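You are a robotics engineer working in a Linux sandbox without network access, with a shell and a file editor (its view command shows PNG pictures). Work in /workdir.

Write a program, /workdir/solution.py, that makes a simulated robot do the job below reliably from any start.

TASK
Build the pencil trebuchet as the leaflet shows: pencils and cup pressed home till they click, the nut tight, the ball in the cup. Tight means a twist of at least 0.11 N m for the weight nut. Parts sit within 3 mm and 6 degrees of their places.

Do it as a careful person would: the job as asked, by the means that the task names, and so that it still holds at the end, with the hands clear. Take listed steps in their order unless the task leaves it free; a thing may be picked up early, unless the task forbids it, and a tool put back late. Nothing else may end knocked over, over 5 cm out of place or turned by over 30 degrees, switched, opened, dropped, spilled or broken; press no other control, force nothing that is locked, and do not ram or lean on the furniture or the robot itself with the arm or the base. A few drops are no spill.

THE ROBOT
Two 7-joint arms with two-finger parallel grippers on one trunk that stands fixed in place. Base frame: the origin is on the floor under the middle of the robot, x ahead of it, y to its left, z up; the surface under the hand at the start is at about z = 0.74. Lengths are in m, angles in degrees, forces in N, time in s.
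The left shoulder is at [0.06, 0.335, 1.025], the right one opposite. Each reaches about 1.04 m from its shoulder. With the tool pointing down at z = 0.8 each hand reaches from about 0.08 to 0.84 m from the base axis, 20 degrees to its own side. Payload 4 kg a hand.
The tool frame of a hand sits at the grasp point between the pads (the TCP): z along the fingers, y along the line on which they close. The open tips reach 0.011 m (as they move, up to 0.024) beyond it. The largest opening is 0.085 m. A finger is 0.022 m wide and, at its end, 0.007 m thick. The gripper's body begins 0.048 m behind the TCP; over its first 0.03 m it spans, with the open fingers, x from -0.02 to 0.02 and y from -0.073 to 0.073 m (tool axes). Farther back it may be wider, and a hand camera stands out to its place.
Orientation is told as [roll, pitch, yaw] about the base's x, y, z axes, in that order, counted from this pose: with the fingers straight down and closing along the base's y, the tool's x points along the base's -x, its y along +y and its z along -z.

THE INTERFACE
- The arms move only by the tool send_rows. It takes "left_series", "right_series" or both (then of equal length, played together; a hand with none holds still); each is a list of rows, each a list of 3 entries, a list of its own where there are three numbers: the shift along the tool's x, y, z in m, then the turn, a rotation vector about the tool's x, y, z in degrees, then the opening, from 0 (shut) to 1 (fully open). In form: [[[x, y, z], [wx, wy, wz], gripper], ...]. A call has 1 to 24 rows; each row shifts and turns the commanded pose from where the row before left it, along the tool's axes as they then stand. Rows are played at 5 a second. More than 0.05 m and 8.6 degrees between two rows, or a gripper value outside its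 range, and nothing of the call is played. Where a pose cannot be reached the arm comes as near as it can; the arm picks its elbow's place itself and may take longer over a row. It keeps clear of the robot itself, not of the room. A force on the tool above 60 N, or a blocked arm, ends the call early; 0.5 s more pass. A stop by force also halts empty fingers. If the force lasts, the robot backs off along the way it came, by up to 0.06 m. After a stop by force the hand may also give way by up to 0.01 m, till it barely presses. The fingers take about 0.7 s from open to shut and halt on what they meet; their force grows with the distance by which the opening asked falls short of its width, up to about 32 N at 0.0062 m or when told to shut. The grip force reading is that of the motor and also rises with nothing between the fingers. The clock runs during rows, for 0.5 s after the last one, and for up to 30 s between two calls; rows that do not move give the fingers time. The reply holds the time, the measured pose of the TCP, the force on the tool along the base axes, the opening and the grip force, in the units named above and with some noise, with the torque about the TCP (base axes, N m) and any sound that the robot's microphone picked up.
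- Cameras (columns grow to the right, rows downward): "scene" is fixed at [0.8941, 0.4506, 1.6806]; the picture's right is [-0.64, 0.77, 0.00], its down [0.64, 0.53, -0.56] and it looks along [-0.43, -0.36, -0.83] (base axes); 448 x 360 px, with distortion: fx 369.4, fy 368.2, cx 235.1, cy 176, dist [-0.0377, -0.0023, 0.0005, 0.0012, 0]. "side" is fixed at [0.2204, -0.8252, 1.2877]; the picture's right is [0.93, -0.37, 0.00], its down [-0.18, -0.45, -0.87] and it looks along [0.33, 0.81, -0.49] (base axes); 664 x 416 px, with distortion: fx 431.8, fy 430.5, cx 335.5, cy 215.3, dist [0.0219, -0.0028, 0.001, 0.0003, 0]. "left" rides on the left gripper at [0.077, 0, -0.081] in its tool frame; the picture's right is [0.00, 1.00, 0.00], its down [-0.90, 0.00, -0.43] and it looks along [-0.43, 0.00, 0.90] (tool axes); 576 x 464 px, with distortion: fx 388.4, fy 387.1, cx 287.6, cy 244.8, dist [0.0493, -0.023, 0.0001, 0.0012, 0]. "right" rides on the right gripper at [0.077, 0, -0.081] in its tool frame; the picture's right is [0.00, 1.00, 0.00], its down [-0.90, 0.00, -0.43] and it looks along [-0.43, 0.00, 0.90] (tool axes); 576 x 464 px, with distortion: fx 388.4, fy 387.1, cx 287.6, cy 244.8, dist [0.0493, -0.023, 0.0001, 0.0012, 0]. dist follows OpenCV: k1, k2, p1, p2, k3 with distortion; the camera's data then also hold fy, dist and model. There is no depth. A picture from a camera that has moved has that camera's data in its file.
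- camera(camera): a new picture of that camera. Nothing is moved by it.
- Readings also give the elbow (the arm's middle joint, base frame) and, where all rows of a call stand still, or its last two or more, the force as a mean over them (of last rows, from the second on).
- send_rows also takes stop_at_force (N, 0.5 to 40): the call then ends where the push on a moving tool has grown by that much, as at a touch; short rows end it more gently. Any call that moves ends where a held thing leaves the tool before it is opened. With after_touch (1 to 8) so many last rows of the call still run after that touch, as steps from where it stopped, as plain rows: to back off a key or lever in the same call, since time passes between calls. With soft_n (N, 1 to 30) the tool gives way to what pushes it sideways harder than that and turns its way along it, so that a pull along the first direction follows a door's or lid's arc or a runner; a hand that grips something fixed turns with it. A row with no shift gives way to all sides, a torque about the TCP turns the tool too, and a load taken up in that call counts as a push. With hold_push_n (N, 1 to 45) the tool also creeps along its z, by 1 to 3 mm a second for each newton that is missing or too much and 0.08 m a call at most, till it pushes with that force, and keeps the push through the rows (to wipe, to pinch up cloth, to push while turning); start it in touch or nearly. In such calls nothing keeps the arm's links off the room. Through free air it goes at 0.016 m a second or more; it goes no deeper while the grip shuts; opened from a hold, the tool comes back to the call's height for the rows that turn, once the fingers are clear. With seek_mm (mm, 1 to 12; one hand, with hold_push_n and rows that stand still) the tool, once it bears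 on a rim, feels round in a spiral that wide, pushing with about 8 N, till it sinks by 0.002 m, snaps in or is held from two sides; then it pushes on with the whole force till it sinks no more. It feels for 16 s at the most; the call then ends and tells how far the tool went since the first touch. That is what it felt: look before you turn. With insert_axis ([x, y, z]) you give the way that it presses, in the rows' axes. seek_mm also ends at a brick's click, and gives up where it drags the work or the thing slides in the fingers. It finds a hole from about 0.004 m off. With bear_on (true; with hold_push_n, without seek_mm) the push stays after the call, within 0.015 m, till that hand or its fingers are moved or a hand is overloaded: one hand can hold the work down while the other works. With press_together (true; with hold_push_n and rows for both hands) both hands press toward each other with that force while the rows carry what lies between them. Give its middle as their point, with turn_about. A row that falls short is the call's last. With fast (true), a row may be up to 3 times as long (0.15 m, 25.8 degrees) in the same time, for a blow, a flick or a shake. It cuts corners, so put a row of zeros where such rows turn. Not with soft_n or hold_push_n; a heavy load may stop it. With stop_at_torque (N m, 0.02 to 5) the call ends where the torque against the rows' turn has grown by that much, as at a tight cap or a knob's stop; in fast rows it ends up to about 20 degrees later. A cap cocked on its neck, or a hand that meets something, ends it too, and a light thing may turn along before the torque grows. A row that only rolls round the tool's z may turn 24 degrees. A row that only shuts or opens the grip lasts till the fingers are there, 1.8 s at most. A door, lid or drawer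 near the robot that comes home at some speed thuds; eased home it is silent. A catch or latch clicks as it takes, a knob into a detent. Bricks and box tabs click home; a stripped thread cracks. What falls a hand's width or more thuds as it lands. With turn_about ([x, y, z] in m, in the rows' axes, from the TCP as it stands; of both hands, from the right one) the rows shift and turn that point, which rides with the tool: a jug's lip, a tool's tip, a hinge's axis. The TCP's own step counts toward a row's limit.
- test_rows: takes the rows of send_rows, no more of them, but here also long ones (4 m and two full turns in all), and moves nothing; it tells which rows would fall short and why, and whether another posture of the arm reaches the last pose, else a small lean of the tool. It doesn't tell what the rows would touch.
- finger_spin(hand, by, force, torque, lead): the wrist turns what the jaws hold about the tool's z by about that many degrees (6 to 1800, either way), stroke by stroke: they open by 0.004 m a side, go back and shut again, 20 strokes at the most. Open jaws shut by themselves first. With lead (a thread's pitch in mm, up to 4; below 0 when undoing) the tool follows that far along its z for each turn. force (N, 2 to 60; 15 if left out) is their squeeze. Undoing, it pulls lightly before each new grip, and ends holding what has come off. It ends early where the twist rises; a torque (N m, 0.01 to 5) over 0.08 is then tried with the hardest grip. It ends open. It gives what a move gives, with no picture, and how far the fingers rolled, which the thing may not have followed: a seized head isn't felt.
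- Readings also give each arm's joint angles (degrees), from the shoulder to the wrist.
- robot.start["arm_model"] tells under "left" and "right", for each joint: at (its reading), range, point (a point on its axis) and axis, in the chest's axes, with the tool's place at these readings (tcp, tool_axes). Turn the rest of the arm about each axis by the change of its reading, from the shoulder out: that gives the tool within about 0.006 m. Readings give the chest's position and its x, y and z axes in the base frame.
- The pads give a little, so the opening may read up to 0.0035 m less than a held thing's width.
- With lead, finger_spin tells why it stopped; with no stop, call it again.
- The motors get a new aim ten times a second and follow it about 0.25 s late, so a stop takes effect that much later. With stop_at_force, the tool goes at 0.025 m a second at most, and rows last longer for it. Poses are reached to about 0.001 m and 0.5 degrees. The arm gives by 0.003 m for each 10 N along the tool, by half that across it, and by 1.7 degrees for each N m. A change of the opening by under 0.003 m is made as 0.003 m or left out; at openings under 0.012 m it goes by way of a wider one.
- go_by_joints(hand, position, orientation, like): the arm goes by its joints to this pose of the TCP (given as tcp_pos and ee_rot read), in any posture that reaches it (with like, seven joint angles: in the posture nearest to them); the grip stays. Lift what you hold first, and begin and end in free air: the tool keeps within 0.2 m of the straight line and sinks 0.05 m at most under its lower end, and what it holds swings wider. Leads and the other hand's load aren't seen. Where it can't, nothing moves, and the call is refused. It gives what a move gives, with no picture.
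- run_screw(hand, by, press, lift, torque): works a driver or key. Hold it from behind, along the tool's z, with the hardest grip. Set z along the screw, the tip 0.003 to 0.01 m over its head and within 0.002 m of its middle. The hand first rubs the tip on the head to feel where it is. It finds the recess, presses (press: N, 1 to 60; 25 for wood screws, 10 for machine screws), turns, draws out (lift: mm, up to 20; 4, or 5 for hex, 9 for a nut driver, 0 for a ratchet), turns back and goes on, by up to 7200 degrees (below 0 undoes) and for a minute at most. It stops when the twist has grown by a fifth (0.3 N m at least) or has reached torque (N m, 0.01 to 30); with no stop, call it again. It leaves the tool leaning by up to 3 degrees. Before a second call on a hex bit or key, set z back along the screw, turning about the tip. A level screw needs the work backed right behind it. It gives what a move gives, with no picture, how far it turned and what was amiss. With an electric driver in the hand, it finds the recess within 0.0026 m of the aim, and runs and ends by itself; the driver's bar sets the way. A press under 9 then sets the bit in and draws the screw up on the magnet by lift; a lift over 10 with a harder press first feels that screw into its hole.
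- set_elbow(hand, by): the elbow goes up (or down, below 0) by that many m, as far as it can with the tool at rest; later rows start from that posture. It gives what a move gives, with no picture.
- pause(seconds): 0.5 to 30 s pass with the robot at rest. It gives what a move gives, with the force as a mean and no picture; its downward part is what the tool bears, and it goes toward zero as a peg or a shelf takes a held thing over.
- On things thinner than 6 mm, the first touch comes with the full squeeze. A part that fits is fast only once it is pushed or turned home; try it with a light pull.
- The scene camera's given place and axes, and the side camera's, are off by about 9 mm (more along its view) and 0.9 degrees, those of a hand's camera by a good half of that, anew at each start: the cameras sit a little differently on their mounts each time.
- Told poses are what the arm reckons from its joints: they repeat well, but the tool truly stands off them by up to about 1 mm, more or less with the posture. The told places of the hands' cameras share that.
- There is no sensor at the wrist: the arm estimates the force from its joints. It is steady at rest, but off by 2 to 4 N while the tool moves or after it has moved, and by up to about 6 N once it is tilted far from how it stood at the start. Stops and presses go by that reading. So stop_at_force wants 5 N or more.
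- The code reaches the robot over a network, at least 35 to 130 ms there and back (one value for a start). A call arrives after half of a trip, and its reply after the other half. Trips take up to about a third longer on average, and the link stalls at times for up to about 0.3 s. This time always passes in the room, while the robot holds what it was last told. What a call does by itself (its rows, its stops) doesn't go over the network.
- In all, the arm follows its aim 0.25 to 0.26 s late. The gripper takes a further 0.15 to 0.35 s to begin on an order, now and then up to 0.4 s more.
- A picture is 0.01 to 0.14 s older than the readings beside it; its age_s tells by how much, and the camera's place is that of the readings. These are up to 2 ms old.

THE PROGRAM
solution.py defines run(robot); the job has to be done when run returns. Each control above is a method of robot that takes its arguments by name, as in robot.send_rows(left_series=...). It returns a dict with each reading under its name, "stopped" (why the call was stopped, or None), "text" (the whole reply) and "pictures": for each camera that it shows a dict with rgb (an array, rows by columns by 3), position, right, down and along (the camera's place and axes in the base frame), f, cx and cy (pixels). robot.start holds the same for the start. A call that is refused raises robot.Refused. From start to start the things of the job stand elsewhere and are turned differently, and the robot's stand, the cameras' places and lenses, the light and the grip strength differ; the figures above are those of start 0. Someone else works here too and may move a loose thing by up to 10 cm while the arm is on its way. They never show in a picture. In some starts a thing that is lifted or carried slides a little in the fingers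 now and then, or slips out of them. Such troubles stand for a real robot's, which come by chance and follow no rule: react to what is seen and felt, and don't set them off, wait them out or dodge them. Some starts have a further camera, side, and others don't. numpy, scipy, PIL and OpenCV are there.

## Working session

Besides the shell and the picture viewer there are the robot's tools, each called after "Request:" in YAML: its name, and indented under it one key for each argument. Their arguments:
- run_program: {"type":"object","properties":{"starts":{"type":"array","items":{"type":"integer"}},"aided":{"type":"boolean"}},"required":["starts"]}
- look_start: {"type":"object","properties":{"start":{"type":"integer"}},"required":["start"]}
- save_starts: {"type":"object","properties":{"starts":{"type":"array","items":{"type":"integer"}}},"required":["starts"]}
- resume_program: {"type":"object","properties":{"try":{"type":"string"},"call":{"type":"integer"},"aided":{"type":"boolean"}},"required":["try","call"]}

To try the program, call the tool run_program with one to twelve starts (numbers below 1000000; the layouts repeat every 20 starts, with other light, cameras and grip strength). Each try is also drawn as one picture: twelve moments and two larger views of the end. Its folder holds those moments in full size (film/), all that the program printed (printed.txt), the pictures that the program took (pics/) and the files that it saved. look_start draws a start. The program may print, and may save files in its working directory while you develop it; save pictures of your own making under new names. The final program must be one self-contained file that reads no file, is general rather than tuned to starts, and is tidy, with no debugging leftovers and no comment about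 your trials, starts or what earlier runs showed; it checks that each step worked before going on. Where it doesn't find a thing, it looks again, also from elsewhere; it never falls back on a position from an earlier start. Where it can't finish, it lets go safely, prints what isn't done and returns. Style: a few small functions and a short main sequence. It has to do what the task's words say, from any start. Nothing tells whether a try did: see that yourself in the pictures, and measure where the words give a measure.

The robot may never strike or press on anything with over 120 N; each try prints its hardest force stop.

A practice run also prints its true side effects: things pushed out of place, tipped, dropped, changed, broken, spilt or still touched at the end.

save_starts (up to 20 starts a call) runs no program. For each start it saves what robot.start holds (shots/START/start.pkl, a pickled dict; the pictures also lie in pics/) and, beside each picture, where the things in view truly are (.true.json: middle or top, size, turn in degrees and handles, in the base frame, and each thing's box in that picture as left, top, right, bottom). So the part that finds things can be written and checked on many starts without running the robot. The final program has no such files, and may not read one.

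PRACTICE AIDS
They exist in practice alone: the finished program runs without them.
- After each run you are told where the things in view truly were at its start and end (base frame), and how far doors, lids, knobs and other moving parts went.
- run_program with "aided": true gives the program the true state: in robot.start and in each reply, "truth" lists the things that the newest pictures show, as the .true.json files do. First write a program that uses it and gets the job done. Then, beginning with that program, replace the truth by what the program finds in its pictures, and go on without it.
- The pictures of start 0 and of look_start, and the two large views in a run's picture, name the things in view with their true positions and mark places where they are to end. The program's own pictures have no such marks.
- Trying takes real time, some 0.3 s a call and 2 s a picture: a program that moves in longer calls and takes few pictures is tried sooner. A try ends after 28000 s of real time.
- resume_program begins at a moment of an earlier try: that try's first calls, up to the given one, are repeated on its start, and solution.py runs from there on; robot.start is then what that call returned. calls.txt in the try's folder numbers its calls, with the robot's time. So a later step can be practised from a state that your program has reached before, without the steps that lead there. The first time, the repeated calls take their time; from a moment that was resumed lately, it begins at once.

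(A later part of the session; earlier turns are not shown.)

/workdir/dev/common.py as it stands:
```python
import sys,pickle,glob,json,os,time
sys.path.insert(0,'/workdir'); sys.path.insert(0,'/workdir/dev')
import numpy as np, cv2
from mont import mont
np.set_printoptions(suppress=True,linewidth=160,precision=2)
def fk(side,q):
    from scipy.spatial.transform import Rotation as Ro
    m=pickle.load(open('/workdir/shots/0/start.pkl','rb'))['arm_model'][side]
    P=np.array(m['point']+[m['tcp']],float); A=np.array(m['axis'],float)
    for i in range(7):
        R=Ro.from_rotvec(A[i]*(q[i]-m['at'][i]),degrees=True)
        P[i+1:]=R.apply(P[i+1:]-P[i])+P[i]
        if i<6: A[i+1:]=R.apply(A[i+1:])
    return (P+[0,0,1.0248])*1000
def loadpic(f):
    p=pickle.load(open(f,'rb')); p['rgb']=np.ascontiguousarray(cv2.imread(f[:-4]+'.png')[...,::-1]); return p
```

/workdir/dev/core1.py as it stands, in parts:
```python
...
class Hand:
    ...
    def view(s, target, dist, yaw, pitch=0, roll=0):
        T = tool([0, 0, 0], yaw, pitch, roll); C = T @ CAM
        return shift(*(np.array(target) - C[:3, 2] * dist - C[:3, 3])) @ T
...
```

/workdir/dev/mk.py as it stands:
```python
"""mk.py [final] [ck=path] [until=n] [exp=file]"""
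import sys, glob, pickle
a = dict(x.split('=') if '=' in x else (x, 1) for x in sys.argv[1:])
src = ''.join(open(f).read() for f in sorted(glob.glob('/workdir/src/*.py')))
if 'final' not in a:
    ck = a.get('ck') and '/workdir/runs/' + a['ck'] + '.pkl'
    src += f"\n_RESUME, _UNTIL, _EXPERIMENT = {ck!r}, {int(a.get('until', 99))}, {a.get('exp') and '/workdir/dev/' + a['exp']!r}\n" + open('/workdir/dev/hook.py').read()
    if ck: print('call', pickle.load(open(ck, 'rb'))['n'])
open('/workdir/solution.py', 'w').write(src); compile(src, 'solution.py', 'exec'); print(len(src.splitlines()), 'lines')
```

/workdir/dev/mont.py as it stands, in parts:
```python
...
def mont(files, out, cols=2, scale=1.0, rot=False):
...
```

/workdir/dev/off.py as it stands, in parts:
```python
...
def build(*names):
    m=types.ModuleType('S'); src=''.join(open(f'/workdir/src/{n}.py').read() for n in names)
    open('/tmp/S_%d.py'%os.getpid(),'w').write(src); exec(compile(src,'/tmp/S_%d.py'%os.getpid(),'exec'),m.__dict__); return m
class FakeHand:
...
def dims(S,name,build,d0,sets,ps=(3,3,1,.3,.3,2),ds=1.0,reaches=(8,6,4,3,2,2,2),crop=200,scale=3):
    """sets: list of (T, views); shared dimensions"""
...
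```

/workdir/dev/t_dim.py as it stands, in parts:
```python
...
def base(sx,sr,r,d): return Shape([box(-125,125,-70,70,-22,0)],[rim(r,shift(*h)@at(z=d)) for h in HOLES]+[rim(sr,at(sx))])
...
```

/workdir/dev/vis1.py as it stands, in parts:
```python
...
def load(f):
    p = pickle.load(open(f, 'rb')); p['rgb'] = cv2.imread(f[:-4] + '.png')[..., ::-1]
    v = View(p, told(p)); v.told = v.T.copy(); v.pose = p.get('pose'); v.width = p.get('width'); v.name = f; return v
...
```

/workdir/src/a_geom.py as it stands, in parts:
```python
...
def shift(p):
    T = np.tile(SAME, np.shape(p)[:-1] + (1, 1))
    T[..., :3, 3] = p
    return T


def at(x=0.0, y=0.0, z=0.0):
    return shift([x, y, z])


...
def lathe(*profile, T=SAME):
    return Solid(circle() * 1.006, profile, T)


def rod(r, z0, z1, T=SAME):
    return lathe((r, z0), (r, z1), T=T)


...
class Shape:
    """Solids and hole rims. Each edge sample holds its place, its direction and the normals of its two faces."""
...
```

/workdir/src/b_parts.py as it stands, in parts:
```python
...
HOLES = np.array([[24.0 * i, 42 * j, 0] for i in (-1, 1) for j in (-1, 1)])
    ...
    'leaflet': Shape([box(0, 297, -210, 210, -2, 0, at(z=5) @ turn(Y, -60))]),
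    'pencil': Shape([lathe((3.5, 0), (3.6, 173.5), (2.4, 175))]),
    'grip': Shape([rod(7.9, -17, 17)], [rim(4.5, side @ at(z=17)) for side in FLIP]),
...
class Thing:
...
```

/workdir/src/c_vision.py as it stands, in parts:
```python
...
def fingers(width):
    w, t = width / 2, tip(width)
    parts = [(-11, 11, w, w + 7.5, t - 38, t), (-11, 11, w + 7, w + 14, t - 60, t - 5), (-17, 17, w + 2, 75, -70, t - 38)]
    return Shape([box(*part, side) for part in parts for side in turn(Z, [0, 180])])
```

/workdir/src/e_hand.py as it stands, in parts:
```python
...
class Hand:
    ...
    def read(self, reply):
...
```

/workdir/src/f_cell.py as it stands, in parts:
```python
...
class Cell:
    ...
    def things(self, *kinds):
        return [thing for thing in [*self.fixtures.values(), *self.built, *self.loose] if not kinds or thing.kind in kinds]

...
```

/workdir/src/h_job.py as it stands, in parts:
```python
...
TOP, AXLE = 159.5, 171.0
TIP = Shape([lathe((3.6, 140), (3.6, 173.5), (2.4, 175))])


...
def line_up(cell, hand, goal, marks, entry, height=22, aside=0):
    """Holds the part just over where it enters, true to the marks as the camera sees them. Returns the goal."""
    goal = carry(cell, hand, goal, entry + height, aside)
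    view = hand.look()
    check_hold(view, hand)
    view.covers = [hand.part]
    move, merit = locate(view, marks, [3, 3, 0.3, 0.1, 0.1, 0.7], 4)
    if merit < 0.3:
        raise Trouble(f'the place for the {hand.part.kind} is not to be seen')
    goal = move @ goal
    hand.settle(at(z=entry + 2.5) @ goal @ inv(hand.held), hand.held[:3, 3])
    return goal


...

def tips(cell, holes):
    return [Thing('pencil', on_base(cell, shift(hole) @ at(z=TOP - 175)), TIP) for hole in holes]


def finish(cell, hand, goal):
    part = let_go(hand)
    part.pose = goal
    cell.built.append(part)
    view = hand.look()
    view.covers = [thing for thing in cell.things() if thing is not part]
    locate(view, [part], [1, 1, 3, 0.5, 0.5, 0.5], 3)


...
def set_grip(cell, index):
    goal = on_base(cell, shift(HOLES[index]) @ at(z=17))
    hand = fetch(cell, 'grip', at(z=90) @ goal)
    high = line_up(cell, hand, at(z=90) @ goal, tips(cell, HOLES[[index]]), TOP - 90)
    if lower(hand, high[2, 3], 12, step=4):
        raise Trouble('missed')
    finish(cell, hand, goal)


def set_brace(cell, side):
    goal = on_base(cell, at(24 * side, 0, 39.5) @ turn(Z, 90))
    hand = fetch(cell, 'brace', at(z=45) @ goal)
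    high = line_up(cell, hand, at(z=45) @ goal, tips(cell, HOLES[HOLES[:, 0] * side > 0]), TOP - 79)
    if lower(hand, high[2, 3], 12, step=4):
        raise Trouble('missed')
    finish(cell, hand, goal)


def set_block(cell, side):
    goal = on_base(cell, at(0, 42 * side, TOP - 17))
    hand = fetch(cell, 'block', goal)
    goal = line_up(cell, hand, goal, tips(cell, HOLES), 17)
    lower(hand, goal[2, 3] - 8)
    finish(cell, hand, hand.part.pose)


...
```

```bash
cd /workdir/runs; d=$(ls -d 0* | tail -1); echo $d; cut -c1-170 $d/log.txt | grep -v loose | head -100
```

```text
016_start20
[201] ===== step 4 cpu 0
[202] send l24 [240. 389.6 1099.5] r[0.1 -0.1 100.2] F[1.3 -0.9 0.2] w18.0 g0.0 q[26 -22 27 111 10 88 78] | 
[203] send r24 [331.9 89.2 858.6] r[-0.4 -0.5 -145.1] F[-0.2 -0.5 -0.3] w46.5 g0.1 q[76 39 31 92 -24 56 -2] | 
[204] send r4 [341.7 141.1 831.7] r[-0.3 -0.5 -150.2] F[-0.4 0.5 0.7] w46.5 g0.0 | 
[206] locate 0206_r grip 1 merit 0.86 at [340.4 142. 757.4] d [0.1 0.4 -0.1] rot [-0.5 0.1 0.1]
[206] locate 0206_r grip 1 merit 0.85 at [340.3 141.9 757. ] d [-0.1 -0.1 -0. ] rot [-0. 0. 0.]
[207] send r5 [341.2 142.3 812.2] r[0.1 -0.3 -150.1] F[0.5 0.1 -0.2] w24.0 g0.0 | 
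[208] send r4 [340.3 141.8 812.2] r[0.1 -0.3 -150.1] F[0.8 -0.1 -0.8] w24.0 g0.0 | 
[209] send r9 force=8 [340.3 141.7 777.5] r[0.1 -0.3 -150.1] F[-0.2 0.4 0.6] w24.0 g0.1 | 
[210] send r1 [340.3 141.7 777.5] r[0.1 -0.3 -150.1] F[-0.3 0.5 0.4] w15.2 g2.8 | 
[211] send r15 [479.7 63.2 979. ] r[0.1 -0.3 -134.6] F[-0.2 0.2 -0.3] w15.2 g2.7 q[58 41 31 62 -20 82 15] | 
[213] locate 0213_r grip 1 merit 0.66 at [479.5 62.9 958.3] d [-0.3 -0.3 -0.3] rot [-0.8 0.7 -0. ]
[213] locate 0213_r pencil 1 merit 0.48 at [479.2 63.9 904.1] d [0.5 0.4 0. ] rot [0. 0. -0.]
[214] send r5 [480.5 63.7 960. ] r[-0.1 0.5 -134.2] F[1.2 0.3 -0.5] w15.2 g2.0 | 
[215] send r4 [479.2 64. 961.5] r[-0.1 0.5 -134.2] F[1.2 -0.3 0.2] w15.2 g2.5 | 
[216] send r18 force=12 [478.1 62.9 890.1] r[-0.1 0.4 -134.2] F[0.8 0.2 -0.3] w16.0 g4.6 | 
[217] send r1 [478.1 62.9 890.1] r[-0.1 0.4 -134.2] F[0.6 0.1 -0.3] w26.5 g0.1 | 
[218] send r4 [478. 62.7 934.9] r[-0.1 0.6 -134.3] F[-0.4 -0.7 -0.8] w26.5 g0.1 | 
[220] locate 0220_r grip 1 merit 0.60 at [479. 63.6 779.6] d [0.2 0.1 0.5] rot [0. 0. -0.]
[220] ===== step 5 cpu 1
[221] send r24 [239.6 -390.8 1098.1] r[-0.1 -0.1 -100.2] F[0.4 0.1 -0.8] w26.5 g0.1 q[52 -29 38 112 17 92 62] | 
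[222] send r1 [239.2 -389.7 1097.9] r[-0.2 -0.3 -100.2] F[0.7 0.1 -0.8] w26.5 g0.0 | 
[223] send l18 [479.9 434.6 831. ] r[-1. 0.4 -149.8] F[-1.5 -0.5 1.1] w46.0 g0.1 q[13 37 39 108 -30 46 12] | 
[225] locate 0225_l grip 1 merit 0.86 at [480.4 436.1 756.5] d [0.1 -0.1 0.1] rot [-0.9 0.4 -0.1]
[225] locate 0225_l grip 1 merit 0.85 at [480.6 436.3 757. ] d [0.2 0.1 -0. ] rot [-0. 0. -0.1]
[226] send l5 [480.7 436.7 812.2] r[-0.3 0.3 -149.9] F[-0.9 0.7 2.3] w24.0 g0.1 | 
[227] send l4 [480.6 436.3 812.7] r[0. -0.2 -149.9] F[-0.1 0.5 2.1] w24.0 g0.0 | 
[228] send l9 force=8 [480.2 435.8 777.1] r[-0.1 -0.2 -150. ] F[0.2 -0.2 2. ] w24.0 g0.1 | 
[229] send l1 [480.1 435.7 777.1] r[-0.1 -0.2 -149.9] F[0.2 0.1 2. ] w15.2 g1.5 | 
[230] send l20 [561.9 64.8 979.1] r[-0.3 -0.4 136.2] F[-1. 0.8 1.2] w15.2 g1.1 q[39 39 23 64 -14 79 25] | 
[232] locate 0232_l grip 1 merit 0.68 at [562. 65.2 959.1] d [-0.3 0.5 0. ] rot [0.9 1.1 0. ]
[232] locate 0232_l pencil 1 merit 0.51 at [562.9 65.1 904.1] d [0.2 -0.1 0. ] rot [-0. 0. 0.]
[233] send l5 [562.4 65.1 959. ] r[-0.4 0.9 136.3] F[0.1 0.5 2.1] w15.2 g1.4 | 
[234] send l18 force=12 [561.7 65.5 888.9] r[-0.4 0.9 136.3] F[0.8 -0.2 2.2] w15.2 g0.7 | 
[235] send l1 [561.6 65.5 888.9] r[-0.4 0.9 136.3] F[0.7 -0.3 2.3] w26.0 g0.1 | 
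[236] send l4 [561.4 66.5 934.1] r[-0.5 0.9 136.3] F[-0.1 -0.4 0.4] w26.0 g0.1 | 
[238] locate 0238_l grip 1 merit 0.77 at [562.9 64.5 779.2] d [0.2 -0.7 0.1] rot [-0. 0. -0.]
[238] ===== step 6 cpu 2
[239] send l24 [240.1 390.3 1099.2] r[0.2 -0.1 99.8] F[0.5 -0.5 0.9] w26.0 g0.1 q[31 -22 29 111 11 89 77] | 
[240] send l1 [240.5 390.1 1099.1] r[0.2 -0.2 99.8] F[0.4 -0.5 0.9] w26.0 g0.1 | 
[241] send r24 [357.1 98.9 893.1] r[0. -0.5 -140. ] F[0.5 0.1 0.1] w45.5 g0.0 q[67 38 20 84 -14 61 -4] | 
[242] send r7 [387.8 225.8 838.9] r[0.3 -0.8 -150.1] F[-0.5 0.7 0.2] w45.5 g0.1 | 
[244] locate 0244_r grip 1 merit 0.79 at [389.2 225.9 766.5] d [0.5 0.2 0. ] rot [0.3 0.2 0.1]
[244] locate 0244_r grip 1 merit 0.73 at [389.1 225.8 766. ] d [-0.1 -0.1 0. ] rot [0. -0. 0.]
[245] send r5 [388. 225. 819.] r[0. -0.2 -150. ] F[0.4 0.8 0.6] w23.5 g0.1 | 
[246] send r4 [389.2 225.9 821.8] r[0. -0.2 -150.1] F[-1.1 -0.1 0.5] w23.5 g0.1 | 
[247] send r9 force=8 [388.9 225.7 785.9] r[0.1 -0.2 -150.1] F[0.1 -1.2 0.3] w23.5 g0.2 | 
[248] send r1 [389. 225.8 787.1] r[0. -0.2 -150.1] F[-0.2 -0.9 0.2] w15.2 g2.0 | 
[249] send r16 [479.2 14.8 979.3] r[-0.2 -0.3 -134. ] F[0. 0.1 0. ] w15.2 g2.0 q[50 35 19 71 -11 76 15] | 
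[251] locate 0251_r grip 1 merit 0.63 at [479.1 15. 957.8] d [-0.1 -0.1 -0.1] rot [-0.6 0.9 -0. ]
[251] locate 0251_r pencil 1 merit 0.49 at [479.7 15.9 904.1] d [0.1 0.4 0. ] rot [0. 0. -0.]
[252] send r5 [479. 15.6 959.3] r[0.2 0.5 -133.7] F[-0.6 1.6 0.3] w15.2 g1.8 | 
[253] send r4 [480.2 15.9 962.5] r[0.2 0.5 -133.7] F[-0.1 0.4 0.2] w15.2 g2.1 | 
[254] send r4 [479.1 15.9 962.1] r[0.2 0.5 -133.7] F[0.3 0. 0.2] w15.2 g1.8 | 
[255] send r4 [479.8 15.5 962.7] r[0.2 0.5 -133.7] F[-0.3 0.3 0. ] w15.2 g2.0 | 
[256] send r19 force=12 [479.2 15. 890.4] r[0.2 0.5 -133.7] F[0.8 1.1 1. ] w16.0 g3.4 | 
[257] send r1 [479.1 14.9 890.2] r[0.2 0.5 -133.7] F[0.5 0.8 0.9] w26.7 g0.0 | heard: thud
[258] send r4 [479. 14.8 935.6] r[0.2 0.6 -133.8] F[-0.7 0.7 -0.5] w26.7 g0.0 | 
[260] locate 0260_r grip 1 merit 0.74 at [480.7 15.7 779.2] d [1. 0.1 0.1] rot [-0. 0. -0.]
[260] ===== step 7 cpu 3
[261] send r14 [315. 200.5 831.4] r[-0.6 0. -149.8] F[0.3 0.6 -0.2] w45.5 g0.0 q[74 50 20 72 -18 60 -22] | 
[263] locate 0263_r grip 1 merit 0.87 at [316.2 202.3 757.8] d [0.4 0.3 0. ] rot [-0.7 0.5 -0. ]
[263] locate 0263_r grip 1 merit 0.84 at [316. 202.2 757. ] d [-0.3 -0.1 -0. ] rot [-0. 0. 0.]
[264] send r5 [315.1 201.7 810.1] r[0. 0. -149.8] F[0.5 -0.8 0.6] w23.5 g0.0 | 
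[265] send r4 [316.2 202.4 812.8] r[0. 0. -149.8] F[0.1 -0.2 -0.3] w23.5 g0.0 | 
[266] send r4 [315.5 201.6 812. ] r[0. 0. -149.8] F[-0.4 -0.4 0.7] w23.5 g0.0 | 
[267] send r4 [316.4 202.7 812.7] r[0. 0. -149.8] F[0.5 0.3 0. ] w23.5 g0.1 | 
[268] send r9 force=8 [316.4 202.3 777.4] r[0. 0. -149.8] F[0.3 -0.6 0. ] w23.5 g0.0 | 
[269] send r1 [316. 202.2 778.2] r[-0.1 0.1 -149.8] F[0.6 -0.2 0.2] w15.2 g1.5 | 
[270] send r20 [563.3 16.2 978.4] r[0. 0. 136.1] F[-0.4 0.7 1.3] w15.2 g1.2 q[49 48 39 52 -28 88 -64] | 
[272] locate 0272_r grip 1 merit 0.69 at [562.7 16.9 957.5] d [-0.3 0.4 -0.1] rot [0.9 0.8 0. ]
[272] locate 0272_r pencil 1 merit 0.53 at [563.8 17.3 904.1] d [0.2 0.1 0. ] rot [-0. 0. -0.]
[273] send r5 [563.8 16.9 959.3] r[0.2 1.1 136.1] F[0.4 0. 0.1] w15.2 g1.3 | 
[274] send r4 [563.7 16.4 962.2] r[0.3 1.1 136.1] F[0. 1.3 1.1] w15.2 g1.0 | 
[275] send r4 [563.8 18.2 962.6] r[0.3 1.1 136.1] F[0.6 1.1 0.2] w15.2 g0.9 | 
[276] send r4 [564.7 16.9 962. ] r[0.3 1.1 136.1] F[0.9 0.5 -0.3] w15.2 g1.3 | 
[277] send r18 force=12 [564. 17.6 890. ] r[0.3 1.1 136.1] F[1. 0.5 1.2] w15.2 g1.6 | 
[278] send r1 [564. 17.5 890. ] r[0.3 1.1 136.1] F[1. 0.5 1.3] w26.0 g0.1 | heard: thud
[279] send r4 [563.3 17.2 935.3] r[0.2 1.1 136.1] F[-0.1 0.9 0.4] w26.0 g0.0 | 
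[281] locate 0281_r grip 1 merit 0.75 at [564.1 17. 779.1] d [0.5 -0.2 0. ] rot [0. 0. 0.]
[281] ===== step 8 cpu 3
[282] send r24 [261.1 -364.1 1087.4] r[-0.3 -0.3 -108.2] F[0.6 0. -0.7] w26.0 g0.1 q[48 -22 36 112 13 87 57] | 
[283] send r3 [239.7 -389.7 1098.1] r[-0.1 0. -100.4] F[-0.9 0.7 0.1] w26.0 g0.1 | 
[284] send l18 [487.6 327.4 833.4] r[0. -0.1 90.1] F[-0.8 0.4 0.5] w50.0 g0.1 q[21 34 31 108 -24 44 113] | 
[286] locate 0286_l brace 1 merit 0.82 at [487.9 328.2 762.2] d [0.1 1.6 0.1] rot [0. -0. 0.1]
[287] send l5 [487.9 329. 813.1] r[0. -0.1 90.1] F[0.1 0.8 1.1] w28.0 g0.2 | 
[288] send l4 [488.4 328.3 816. ] r[0. -0.1 90.1] F[0. 0.4 2.9] w28.0 g0.1 | 
[289] send l4 [487.5 328.2 815.7] r[0. -0.1 90.1] F[-0.4 0.1 2. ] w28.0 g0.1 | 
[290] send l4 [488.3 327.9 815.8] r[0. -0.1 90.1] F[0.1 1.2 1.7] w28.0 g0.0 | 
[291] send l9 force=8 [488.3 327.8 780.5] r[0. 0. 90.1] F[0.4 1. 2.5] w28.0 g0.1 | 
[292] send l1 [488.3 327.8 780.4] r[0. 0. 90.1] F[0.4 1.1 2.5] w20.0 g35.8 | 
[293] send l20 [522. 16. 964.] r[-0.1 -0.2 -179.1] F[0.5 1.3 0.8] w20.0 g35.3 q[62 47 59 69 -39 84 -8] | 
[295] locate 0295_l brace 1 merit 0.77 at [521.3 16.6 945.9] d [-0.1 0.1 0.4] rot [-0. 0. 0.]
[295] locate 0295_l pencil 2 merit 0.33 at [524.3 16.5 904.1] d [2.7 0.1 -0. ] rot [-0. -0. 0.]
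[296] send l5 [525.1 16.6 944.4] r[-0.1 -0.3 -179.1] F[0.1 0.8 3.1] w20.0 g35.9 | 
[297] send l4 [524.5 16.2 947.6] r[-0.1 -0.3 -179.1] F[-0.2 -0.2 1.2] w20.0 g35.7 | 
[298] send l4 [524.8 16.3 947. ] r[-0.1 -0.3 -179.1] F[0.9 0.6 1.6] w20.0 g35.7 | 
[299] send l21 force=12 [524.2 16.3 942.8] r[-0.1 -0.3 -179. ] F[-1.4 1.5 2.2] w20.0 g35.7 | stopped in row 4 (left hand): ; 
[299] TROUBLE missed
[299] Traceback (most recent call last):
```

```bash
cd /workdir/runs/016_start20; python3 - <<'EOF'
import cv2,sys,numpy as np
sys.path.insert(0,'/workdir/dev'); from mont import mont
a=cv2.imread('o0295_l.jpg'); b=cv2.imread('v0281_r.png'); c=cv2.imread('o0281_r.jpg')
b2=cv2.resize(b[200:330,230:350],None,fx=7,fy=7,interpolation=cv2.INTER_CUBIC)
mont([a,b2],'/workdir/pics/m1.png',2,0.9)
EOF
```

```text
(no output)
```

View /workdir/pics/m1.png

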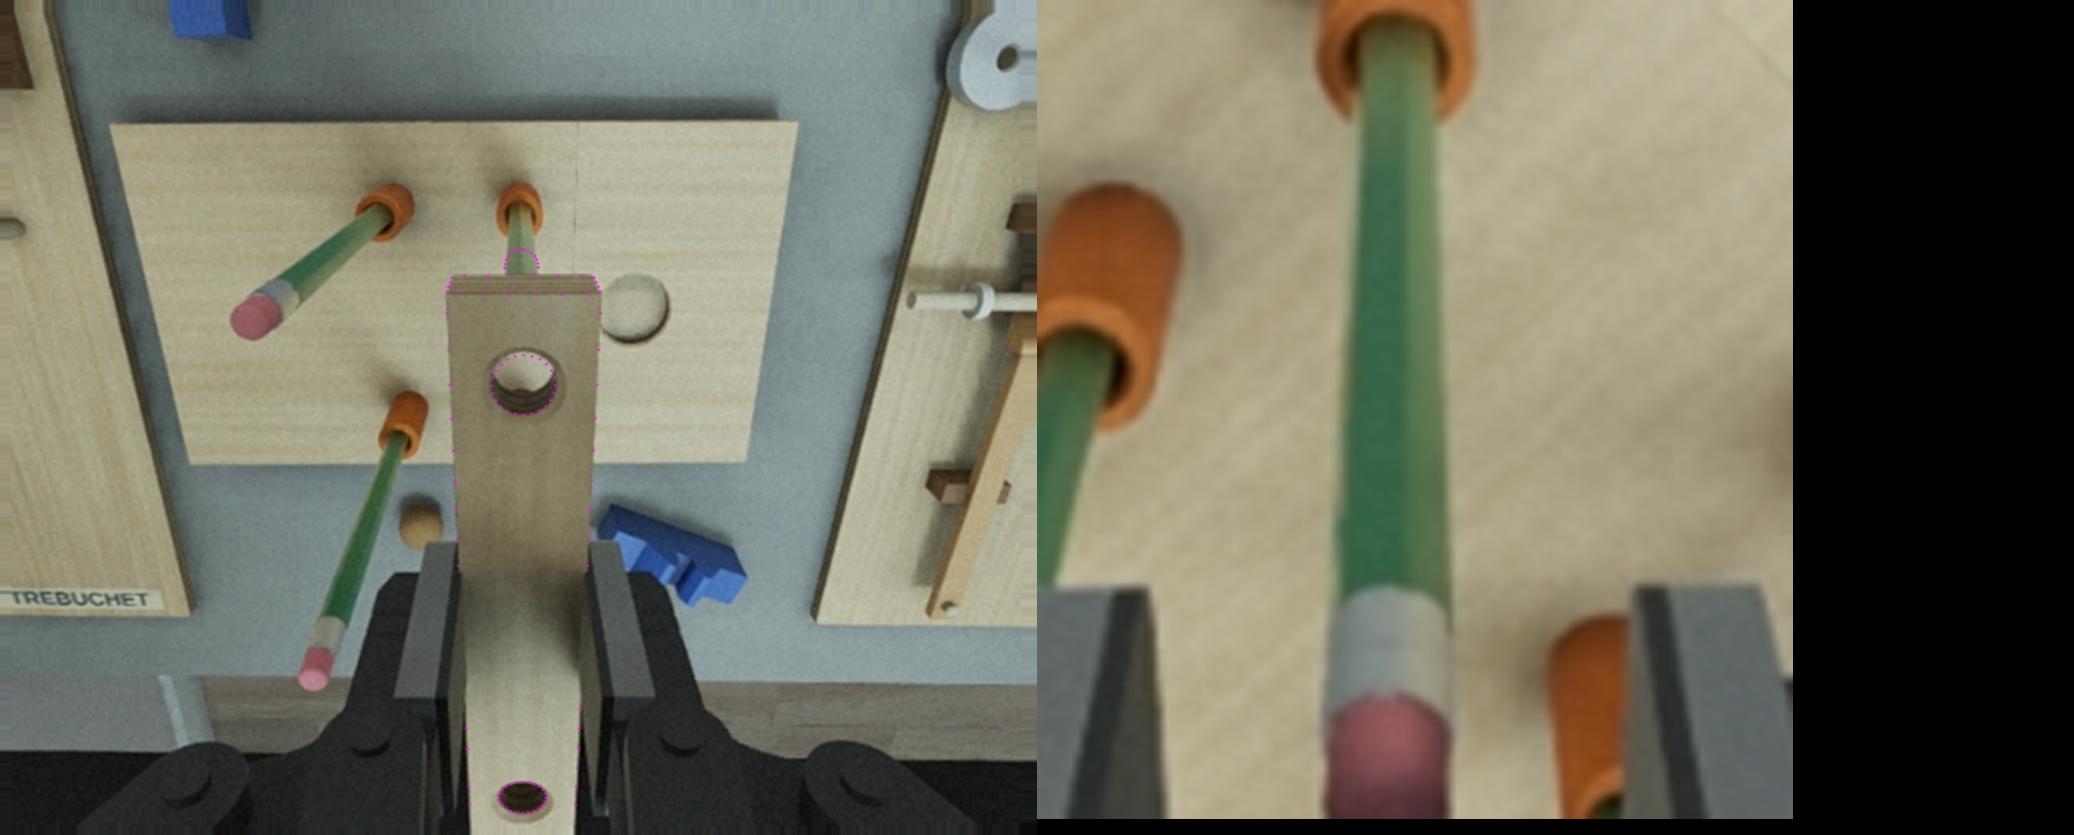

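```bash
cd /workdir/dev; cat >> off.py <<'EOF'
def allsrc(): return build(*[os.path.basename(f)[:-3] for f in sorted(glob.glob('/workdir/src/*.py'))])
def vload(S,run,tag):
    f=glob.glob(f'/workdir/runs/{run}/v{int(tag):04d}_?.pkl')[0]; d=pickle.load(open(f,'rb'))
    v=object.__new__(S.View); v.rgb=np.ascontiguousarray(cv2.imread(f[:-4]+'.png')[...,::-1]); v.f,v.centre,v.size,v.tool=d['f'],d['centre'],d['size'],d['tool']
    v.hand=FakeHand(d['hand'],d['mount']); v.hand.balance=d['balance']; v.hand.pose=d['tool']; v.fingers=S.Thing('hand',d['tool'],S.fingers(d['width'])); v.covers=[]; v.name=str(tag); v.part=None
    if d['kind']: v.part=S.Thing(d['kind'],d['tool']@d['held']); v.covers=[v.part]
    return v
def ck(S,run,i):
    d=pickle.load(open(f'/workdir/runs/{run}/ck{i:02d}.pkl','rb'))
    return {k:S.Thing(k,T) for k,T in d['fixtures']},[S.Thing(*t) for t in d['loose']],[S.Thing(*t) for t in d['built']]
EOF
cat > t_p.py <<'EOF'
from off import *
S=allsrc(); F,L,B=ck(S,'016_start20',8); base=F['base'].pose
def mk(r0=3.45,r1=3.65,r2=3.4,z1=154,z2=166,z3=173.8,r3=2.4,top=175):
    sol=[]
    for h in S.HOLES:
        T=S.shift(h)@S.at(z=-15.5)
        sol+=[S.rod(r0,60,z1,T),S.rod(r1,z1,z2,T),S.lathe((r2,z2),(r2,z3),(r3,top),T=T)]
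    sh=S.Shape(sol); sh.edges=sh.edges[sh.edges[:,0,2]>100]; return sh
d0=dict(r0=3.45,r1=3.65,r2=3.4,z1=154,z2=166,z3=173.8,r3=2.4,top=175)
VL=[vload(S,'016_start20',t) for t in (232,238,295)]; VR=[vload(S,'016_start20',t) for t in (213,220,251,260,272,281)]
I=dims(S,'pencil',mk,d0,[(base,VL),(base,VR)],ps=(1,1,.1,.02,.02,.3),ds=[.3,.3,.3,2,2,.5,.4,.7],crop=None,scale=2)
mont([i[:,200:950] for i in I[2:5]],'/workdir/pics/m1.png',3,0.9); print(base[:3,3])
EOF
python3 t_p.py
```

```text
pencil q 0.73 {'r0': 3.6, 'r1': 3.7, 'r2': 3.3, 'z1': 156.3, 'z2': 167.2, 'z3': 173.8, 'r3': 3.2, 'top': 174.0} [[521.4, 40.4, 762.1], [521.4, 40.4, 762.3]]
[521.18  40.39 762.1 ]
```

View /workdir/pics/m1.png

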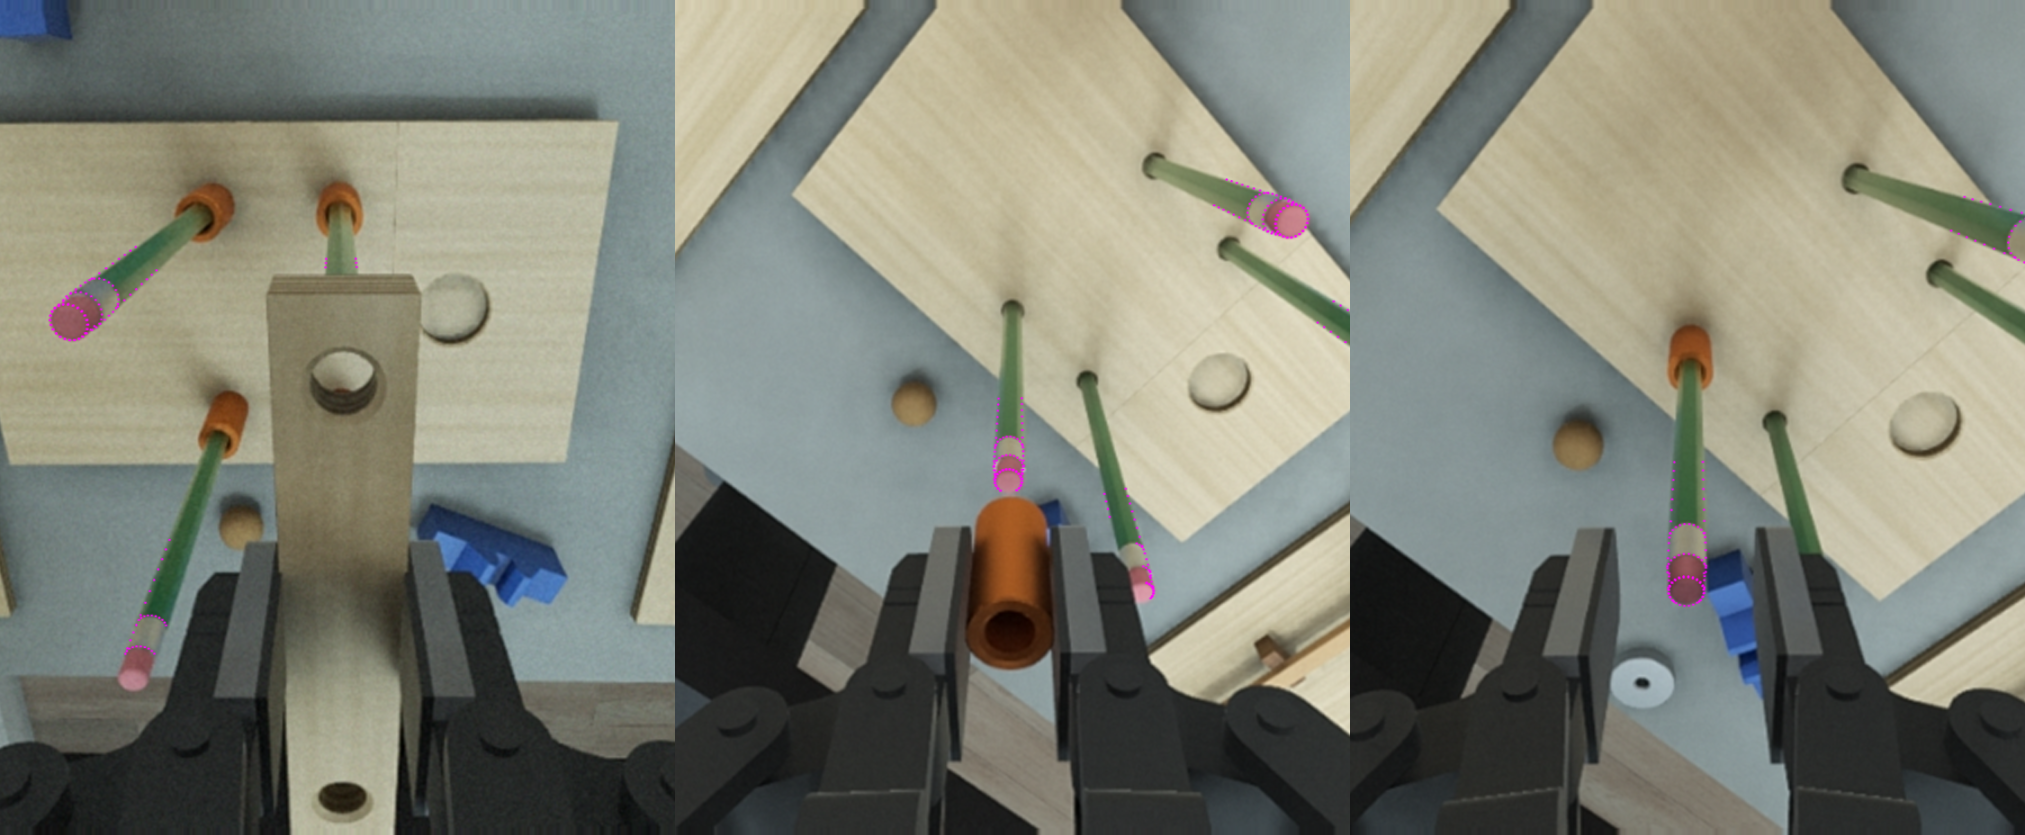

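```bash
cd /workdir; python3 - <<'EOF'
p='/workdir/src/b_parts.py'; s=open(p).read()
s=s.replace("Shape([lathe((3.5, 0), (3.6, 173.5), (2.4, 175))])","Shape([rod(3.55, 0, 156.3), rod(3.7, 156.3, 167.2), rod(3.3, 167.2, 174.2)])")
open(p,'w').write(s)
p='/workdir/src/h_job.py'; s=open(p).read()
s=s.replace("TIP = Shape([lathe((3.6, 140), (3.6, 173.5), (2.4, 175))])\n","")
a=s.index("def tips("); b=s.index("def finish")
s=s[:a]+s[b:]
s=s.replace("tips(cell, HOLES[[index]])","cell.things('pencil')").replace("tips(cell, HOLES[HOLES[:, 0] * side > 0])","cell.things('pencil')").replace("tips(cell, HOLES)","cell.things('pencil')")
s=s.replace("    view.covers = [hand.part]\n","    view.covers = [hand.part] + [thing for thing in [cell.fixtures['base'], *cell.built] if thing not in marks]\n")
open(p,'w').write(s)
EOF
python3 dev/mk.py ck=016_start20/ck08
```

```text
call 281
1152 lines
```

Request:
resume_program:
  try: "016_start20"
  call: 281

```text
start 20: the program ran to its end; ended at 722 s after 172 calls; force stops 0; side effects: tb weight0 is still touched; picture: runs/017_start20/film.png
truly, at the start (base frame, m): trebuchet base middle [0.521, 0.041, 0.751], turned -89.0 degrees; pencil grip middle [0.389, 0.226, 0.766], turned -56.0 degrees; pencil grip middle [0.34, 0.142, 0.757], turned 161.0 degrees; pencil grip middle [0.316, 0.202, 0.757], turned 176.0 degrees; pencil grip middle [0.48, 0.436, 0.757], turned 170.0 degrees; cross brace middle [0.488, 0.328, 0.762], turned 0.0 degrees; bearing block middle [0.652, 0.129, 0.759], turned 4.0 degrees; cross brace middle [0.433, 0.328, 0.762], turned 0.0 degrees; bearing block middle [0.397, -0.06, 0.759], turned 68.0 degrees; red prop middle [0.61, -0.323, 0.835], turned -90.0 degrees; throwing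 arm middle [0.496, -0.193, 0.79], turned 0.0 degrees; steel weight middle [0.403, -0.407, 0.744], turned 69.0 degrees; steel weight middle [0.615, -0.155, 0.753], turned 89.0 degrees; steel weight middle [0.329, -0.051, 0.744], turned -77.0 degrees; cork ball middle [0.41, 0.063, 0.751], turned 79.0 degrees; green pencil middle [0.615, 0.376, 0.838], turned -90.0 degrees
truly, at the end (base frame, m): trebuchet base middle [0.522, 0.041, 0.751], turned -89.0 degrees; pencil grip middle [0.481, 0.015, 0.779], turned -53.0 degrees; pencil grip middle [0.479, 0.063, 0.779], turned -178.0 degrees; pencil grip middle [0.564, 0.017, 0.779], turned 96.0 degrees; pencil grip middle [0.563, 0.065, 0.779], turned 101.0 degrees; cross brace middle [0.523, 0.017, 0.801], turned 91.0 degrees; bearing block middle [0.48, 0.04, 0.923], turned -89.0 degrees; cross brace middle [0.521, 0.065, 0.801], turned 91.0 degrees; bearing block middle [0.563, 0.042, 0.923], turned 91.0 degrees; red prop middle [0.523, -0.029, 0.841], turned -59.0 degrees; throwing arm middle [0.521, 0.075, 0.955], turned -89.0 degrees; steel weight middle [0.402, -0.406, 0.745], turned 67.0 degrees; steel weight middle [0.523, -0.028, 0.946], turned 106.0 degrees; steel weight middle [0.524, -0.029, 0.955], turned -61.0 degrees; cork ball middle [0.41, 0.063, 0.751], turned 79.0 degrees; green pencil middle [0.564, 0.018, 0.834], turned -119.0 degrees
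^^^^^^^^^^^^
  File "solution.py", line 1035, in set_weight
    goal = line_up(cell, hand, goal, [arm], 45.3 - 9 * index)
  File "solution.py", line 942, in line_up
    goal = carry(cell, hand, goal, entry + height, aside)
  File "solution.py", line 919, in carry
    hand.travel(at(z=height) @ tools[cost.argmin()] @ at(y=aside), heights)
    ~~~~~~~~~~~^^^^^^^^^^^^^^^^^^^^^^^^^^^^^^^^^^^^^^^^^^^^^^^^^^^^^^^^^^^^
  File "solution.py", line 695, in travel
    raise Trouble(f'the {self.name} arm has no way to where it should go')
<run_path>.Trouble: the right arm has no way to where it should go

calls 453 t 721.5 cpu 9
```

```bash
cd /workdir/runs; d=$(ls -d 0* | tail -1); echo $d; cut -c1-250 $d/log.txt | grep -v -E "loose|\] send [lr][0-9]+ \[.*\| $" | head -100
```

```text
017_start20
[281] ===== step 8 cpu 1
[286] locate 0286_l brace 1 merit 0.84 at [487.9 328.1 762.2] d [0.1 1.5 0.1] rot [0. 0. 0.]
[291] send l9 force=8 [488. 329.1 780.2] r[0.1 0.1 90.1] F[0.1 0.7 2.3] w28.0 g0.1 | 
[295] locate 0295_l brace 1 merit 0.77 at [521.2 16.2 946.2] d [-0.3 0.1 0.3] rot [-0.1 0.1 0. ]
[295] locate 0295_l pencil 4 merit 0.77 at [521.6 40.3 834.4] d [0.3 -0.1 -0.2] rot [-0. 0. 0.3]
[298] send l21 force=12 [521.5 16.5 865. ] r[0. 0. -178.4] F[0.6 0.3 1.5] w20.0 g35.7 | 
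[302] locate 0302_l brace 1 merit 0.70 at [522.9 16.6 801. ] d [1.2 0.2 -0.6] rot [0. 0. -0.4]
[302] ===== step 9 cpu 2
[305] locate 0305_l brace 1 merit 0.83 at [433. 328.2 762.2] d [0.2 1.6 0.1] rot [0. 0. -0.]
[310] send l9 force=8 [432.5 328. 780.6] r[0.1 -0.1 90. ] F[0.9 -0.2 2.6] w28.0 g0.1 | 
[314] locate 0314_l brace 1 merit 0.76 at [521.2 63.8 947. ] d [0.1 0.1 0.2] rot [-0. -0.1 0. ]
[314] locate 0314_l pencil 4 merit 0.75 at [521.6 40.7 834.5] d [0.3 0.4 -0.1] rot [-0. 0. 0.2]
[317] send l21 force=12 [520.9 64.8 864.3] r[0.1 -0.3 -178.9] F[-0.1 0.1 2.7] w20.0 g36.1 | 
[321] locate 0321_l brace 1 merit 0.67 at [521. 64.7 801.2] d [0.2 0.3 -0.4] rot [-0. 0.1 0. ]
[321] ===== step 10 cpu 2
[324] locate 0324_l block 1 merit 0.82 at [397.8 -59.6 759.7] d [0.5 0.2 0. ] rot [-0.2 0.2 -0.2]
[324] locate 0324_l block 1 merit 0.80 at [397.8 -59.4 759.3] d [0.1 0.3 0. ] rot [-0. 0. -0.]
[329] send l9 force=8 [398. -59.7 769.6] r[-0.1 -0.1 68.4] F[-0.8 0.9 2.6] w26.0 g0.0 | 
[333] locate 0333_l block 1 merit 0.53 at [563.5 38.1 959.8] d [0.8 -2.4 0.2] rot [1.4 0.1 0.1]
[333] locate 0333_l pencil 4 merit 0.70 at [521.7 40.4 834.4] d [0.4 0. -0.1] rot [-0. -0. 0.2]
[336] send l12 force=6 [563.2 43.6 937.8] r[-0.3 1.3 91.1] F[0.6 -2.7 2.7] w18.0 g26.6 | stopped in row 9 (left hand): ; 
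[340] locate 0340_l block 1 merit 0.74 at [563.5 41.9 923.4] d [-0.5 0.8 -4.5] rot [-0.1 0.1 -0. ]
[340] ===== step 11 cpu 3
[343] locate 0343_l block 1 merit 0.80 at [652.1 128.9 759.4] d [-0. 0.4 -0.1] rot [-0.1 -0.2 0.2]
[343] locate 0343_l block 1 merit 0.80 at [652. 128.9 759.3] d [-0.1 0. 0. ] rot [-0. -0. -0.]
[347] send l9 force=8 [652.3 128.8 769.4] r[-0.3 -0.3 -176.2] F[-0.5 0.7 1.7] w26.5 g0.1 | 
[351] locate 0351_l block 1 merit 0.82 at [480.2 40.7 962.8] d [0.2 -0. 0.5] rot [0.1 0. -0. ]
[351] locate 0351_l pencil 4 merit 0.68 at [521.8 40.3 834.5] d [0.5 -0.1 -0. ] rot [0. 0. 0.2]
[356] send l12 force=6 [479.8 39.5 932.6] r[-0.3 -0.4 91.5] F[0.2 1. 2.6] w18.0 g24.9 | stopped in row 12 (left hand): ; 
[360] locate 0360_l block 1 merit 0.77 at [479.9 39.6 922.2] d [-0.1 -0.2 -0.7] rot [-0.2 0. -0. ]
[360] ===== step 12 cpu 4
[364] locate 0364_r prop 1 merit 0.64 at [609.5 -323.6 834.1] d [-0.2 -0.7 0. ] rot [0. -0. -0.]
[368] send r9 force=8 [609. -323.6 923.8] r[-0.3 -0.6 -150.2] F[-0.9 -0.2 -0.3] w26.0 g0.1 | 
[372] locate 0372_r prop 1 merit 0.56 at [522.5 -31. 868.8] d [0. 0.2 0.2] rot [0. -0.1 -0. ]
[372] locate 0372_r base 1 merit 0.88 at [521.6 40.5 752. ] d [0.5 0.1 0. ] rot [-0. 0. -0.]
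[377] send r7 force=6 [523.9 -29.7 930.3] r[-0.7 -0.9 -119.5] F[0.4 0.6 1.7] w17.5 g22.4 | stopped in row 7 (right hand): ; 
[381] locate 0381_r prop 1 merit 0.57 at [522. -29.6 840.3] d [-1.6 -0.4 0. ] rot [0. -0.2 0. ]
[381] ===== step 13 cpu 5
[384] locate 0384_r arm 1 merit 0.69 at [495.6 -193. 790.3] d [0.1 -0.2 0.3] rot [0. -0. 0.]
[386] send r9 force=8 [551.7 -193.2 788.4] r[-0.2 -0.3 -179.8] F[-0.6 0.6 0.7] w25.3 g0.0 | 
[390] locate 0390_r arm 1 merit 0.66 at [520.7 73.7 990.9] d [0.1 -0.1 0.5] rot [-0.3 -0.1 -0. ]
[390] locate 0390_r block 2 merit 0.40 at [521.5 41. 925.2] d [-0.5 0.6 -0.2] rot [0. -0. 0.6]
[395] send r10 force=6 [521.5 19.3 953.7] r[-0.1 -0.3 91.8] F[0.9 1.7 0.4] w18.0 g29.9 | stopped in row 10 (right hand): ; 
[399] locate 0399_r arm 1 merit 0.73 at [520.1 75. 956.7] d [-0. -0.2 0.5] rot [-0.1 0. 0. ]
[399] ===== step 14 cpu 6
[403] locate 0403_r weight 1 merit 0.72 at [614.8 -155. 753.8] d [0.1 0.1 -0.2] rot [0.6 -0.6 0. ]
[403] locate 0403_r weight 1 merit 0.77 at [614.7 -155.1 753.5] d [-0.1 -0.1 0. ] rot [-0. 0. 0.]
[408] send r9 force=8 [614.8 -155.2 774.4] r[-0.3 0.2 -149.9] F[0.4 0.2 1. ] w41.3 g0.1 | 
[412] locate 0412_r weight 1 merit 0.69 at [522.7 -29.4 1013.8] d [0.1 0.2 0.2] rot [0.2 -0.2 0. ]
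[412] locate 0412_r arm 1 merit 0.81 at [519.7 75.2 956.3] d [-0.3 0. 0.1] rot [-0. 0. 0.1]
[415] send r22 force=6 [524.1 -28.5 966.6] r[-0.5 0.2 -133.1] F[-0.3 0.3 5. ] w33.5 g36.0 | 
[419] locate 0419_r weight 1 merit 0.71 at [523.4 -28.4 946.3] d [-0.5 0.1 0.4] rot [-0. -0. 0.]
[419] ===== step 15 cpu 7
[424] locate 0424_l weight 1 merit 0.74 at [328.8 -51.3 745. ] d [0.2 -0. 0.1] rot [0.8 -2.6 -0.2]
[424] locate 0424_l weight 1 merit 0.75 at [329.1 -51.3 744.5] d [0.3 0.1 0. ] rot [0. -0. -0.1]
[429] send l9 force=8 [329.1 -51.6 765.2] r[-0.2 0.2 14.2] F[-0.7 0. 2. ] w41.3 g0.1 | 
[433] locate 0433_l weight 1 merit 0.61 at [523.3 -29.8 1015.9] d [0.2 -0.1 -0.1] rot [0.5 -0.9 0. ]
[433] locate 0433_l arm 1 merit 0.79 at [520.3 75. 956.2] d [0.3 -0.1 0. ] rot [-0. 0. 0.]
[438] send l18 force=6 [525.2 -28.5 975.9] r[-0.8 1.4 31. ] F[-1. 0.7 6.2] w34.0 g35.5 | 
[442] locate 0442_l weight 1 merit 0.56 at [523.6 -29.4 955.7] d [-1.6 -0.4 0.8] rot [0. -0.1 0. ]
[442] ===== step 16 cpu 8
[447] locate 0447_r weight 1 merit 0.77 at [403.1 -406.7 745.2] d [1. -0. -0.3] rot [1.3 -1.1 0.1]
[447] locate 0447_r weight 1 merit 0.77 at [402.8 -406.9 744.5] d [-0.3 -0.2 0. ] rot [-0. 0. 0.1]
[450] send r9 force=8 [402. -406.2 765. ] r[-0.6 0. -149.8] F[0.3 0. -0.2] w42.0 g0.0 | 
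[452] set_ hand=right by=0.1 [402.1 -406.3 765.3] r[-0.5 -0.1 -149.8] F[0.4 1. -0.5] w32.5 g35.2 | right hand out of reach, approached as far as the arm can: row 1
[453] set_ hand=right by=0.1 [402.1 -406.3 765.3] r[-0.5 -0.1 -149.7] F[0.6 0.8 -0.5] w32.5 g34.8 | right hand out of reach, approached as far as the arm can: row 1
[453] TROUBLE the right arm has no way to where it should go
[453] Traceback (most recent call last):
 File "solution.py", line 1149, in run
 else: _run(robot)
 ~~~~^^^^^^^
 File "solution.py", line 1065, in run
 do_step(cell, step)
 ~~~~~~~^^^^^^^^^^^^
 File "solution.py", line 1138, in do_step
 _do_step(cell, step)
 ~~~~~~~~^^^^^^^^^^^^
 File "solution.py", line 1057, in do_step
 step[0](cell, *step[1:])
 ~~~~~~~^^^^^^^^^^^^^^^^^
 File "solution.py", line 1035, in set_weight
 goal = line_up(cell, hand, goal, [arm], 45.3 - 9 * index)
 File "solution.py", line 942, in line_up
 goal = carry(cell, hand, goal, entry + height, aside)
 File "solution.py", line 919, in carry
 hand.travel(at(z=height) @ tools[cost.argmin()] @ at(y=aside), heights)
 ~~~~~~~~~~~^^^^^^^^^^^^^^^^^^^^^^^^^^^^^^^^^^^^^^^^^^^^^^^^^^^^^^^^^^^^
 File "solution.py", line 695, in travel
 raise Trouble(f'the {self.name} arm has no way to where it should go')
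<run_path>.Trouble: the right arm has no way to where it should go
```

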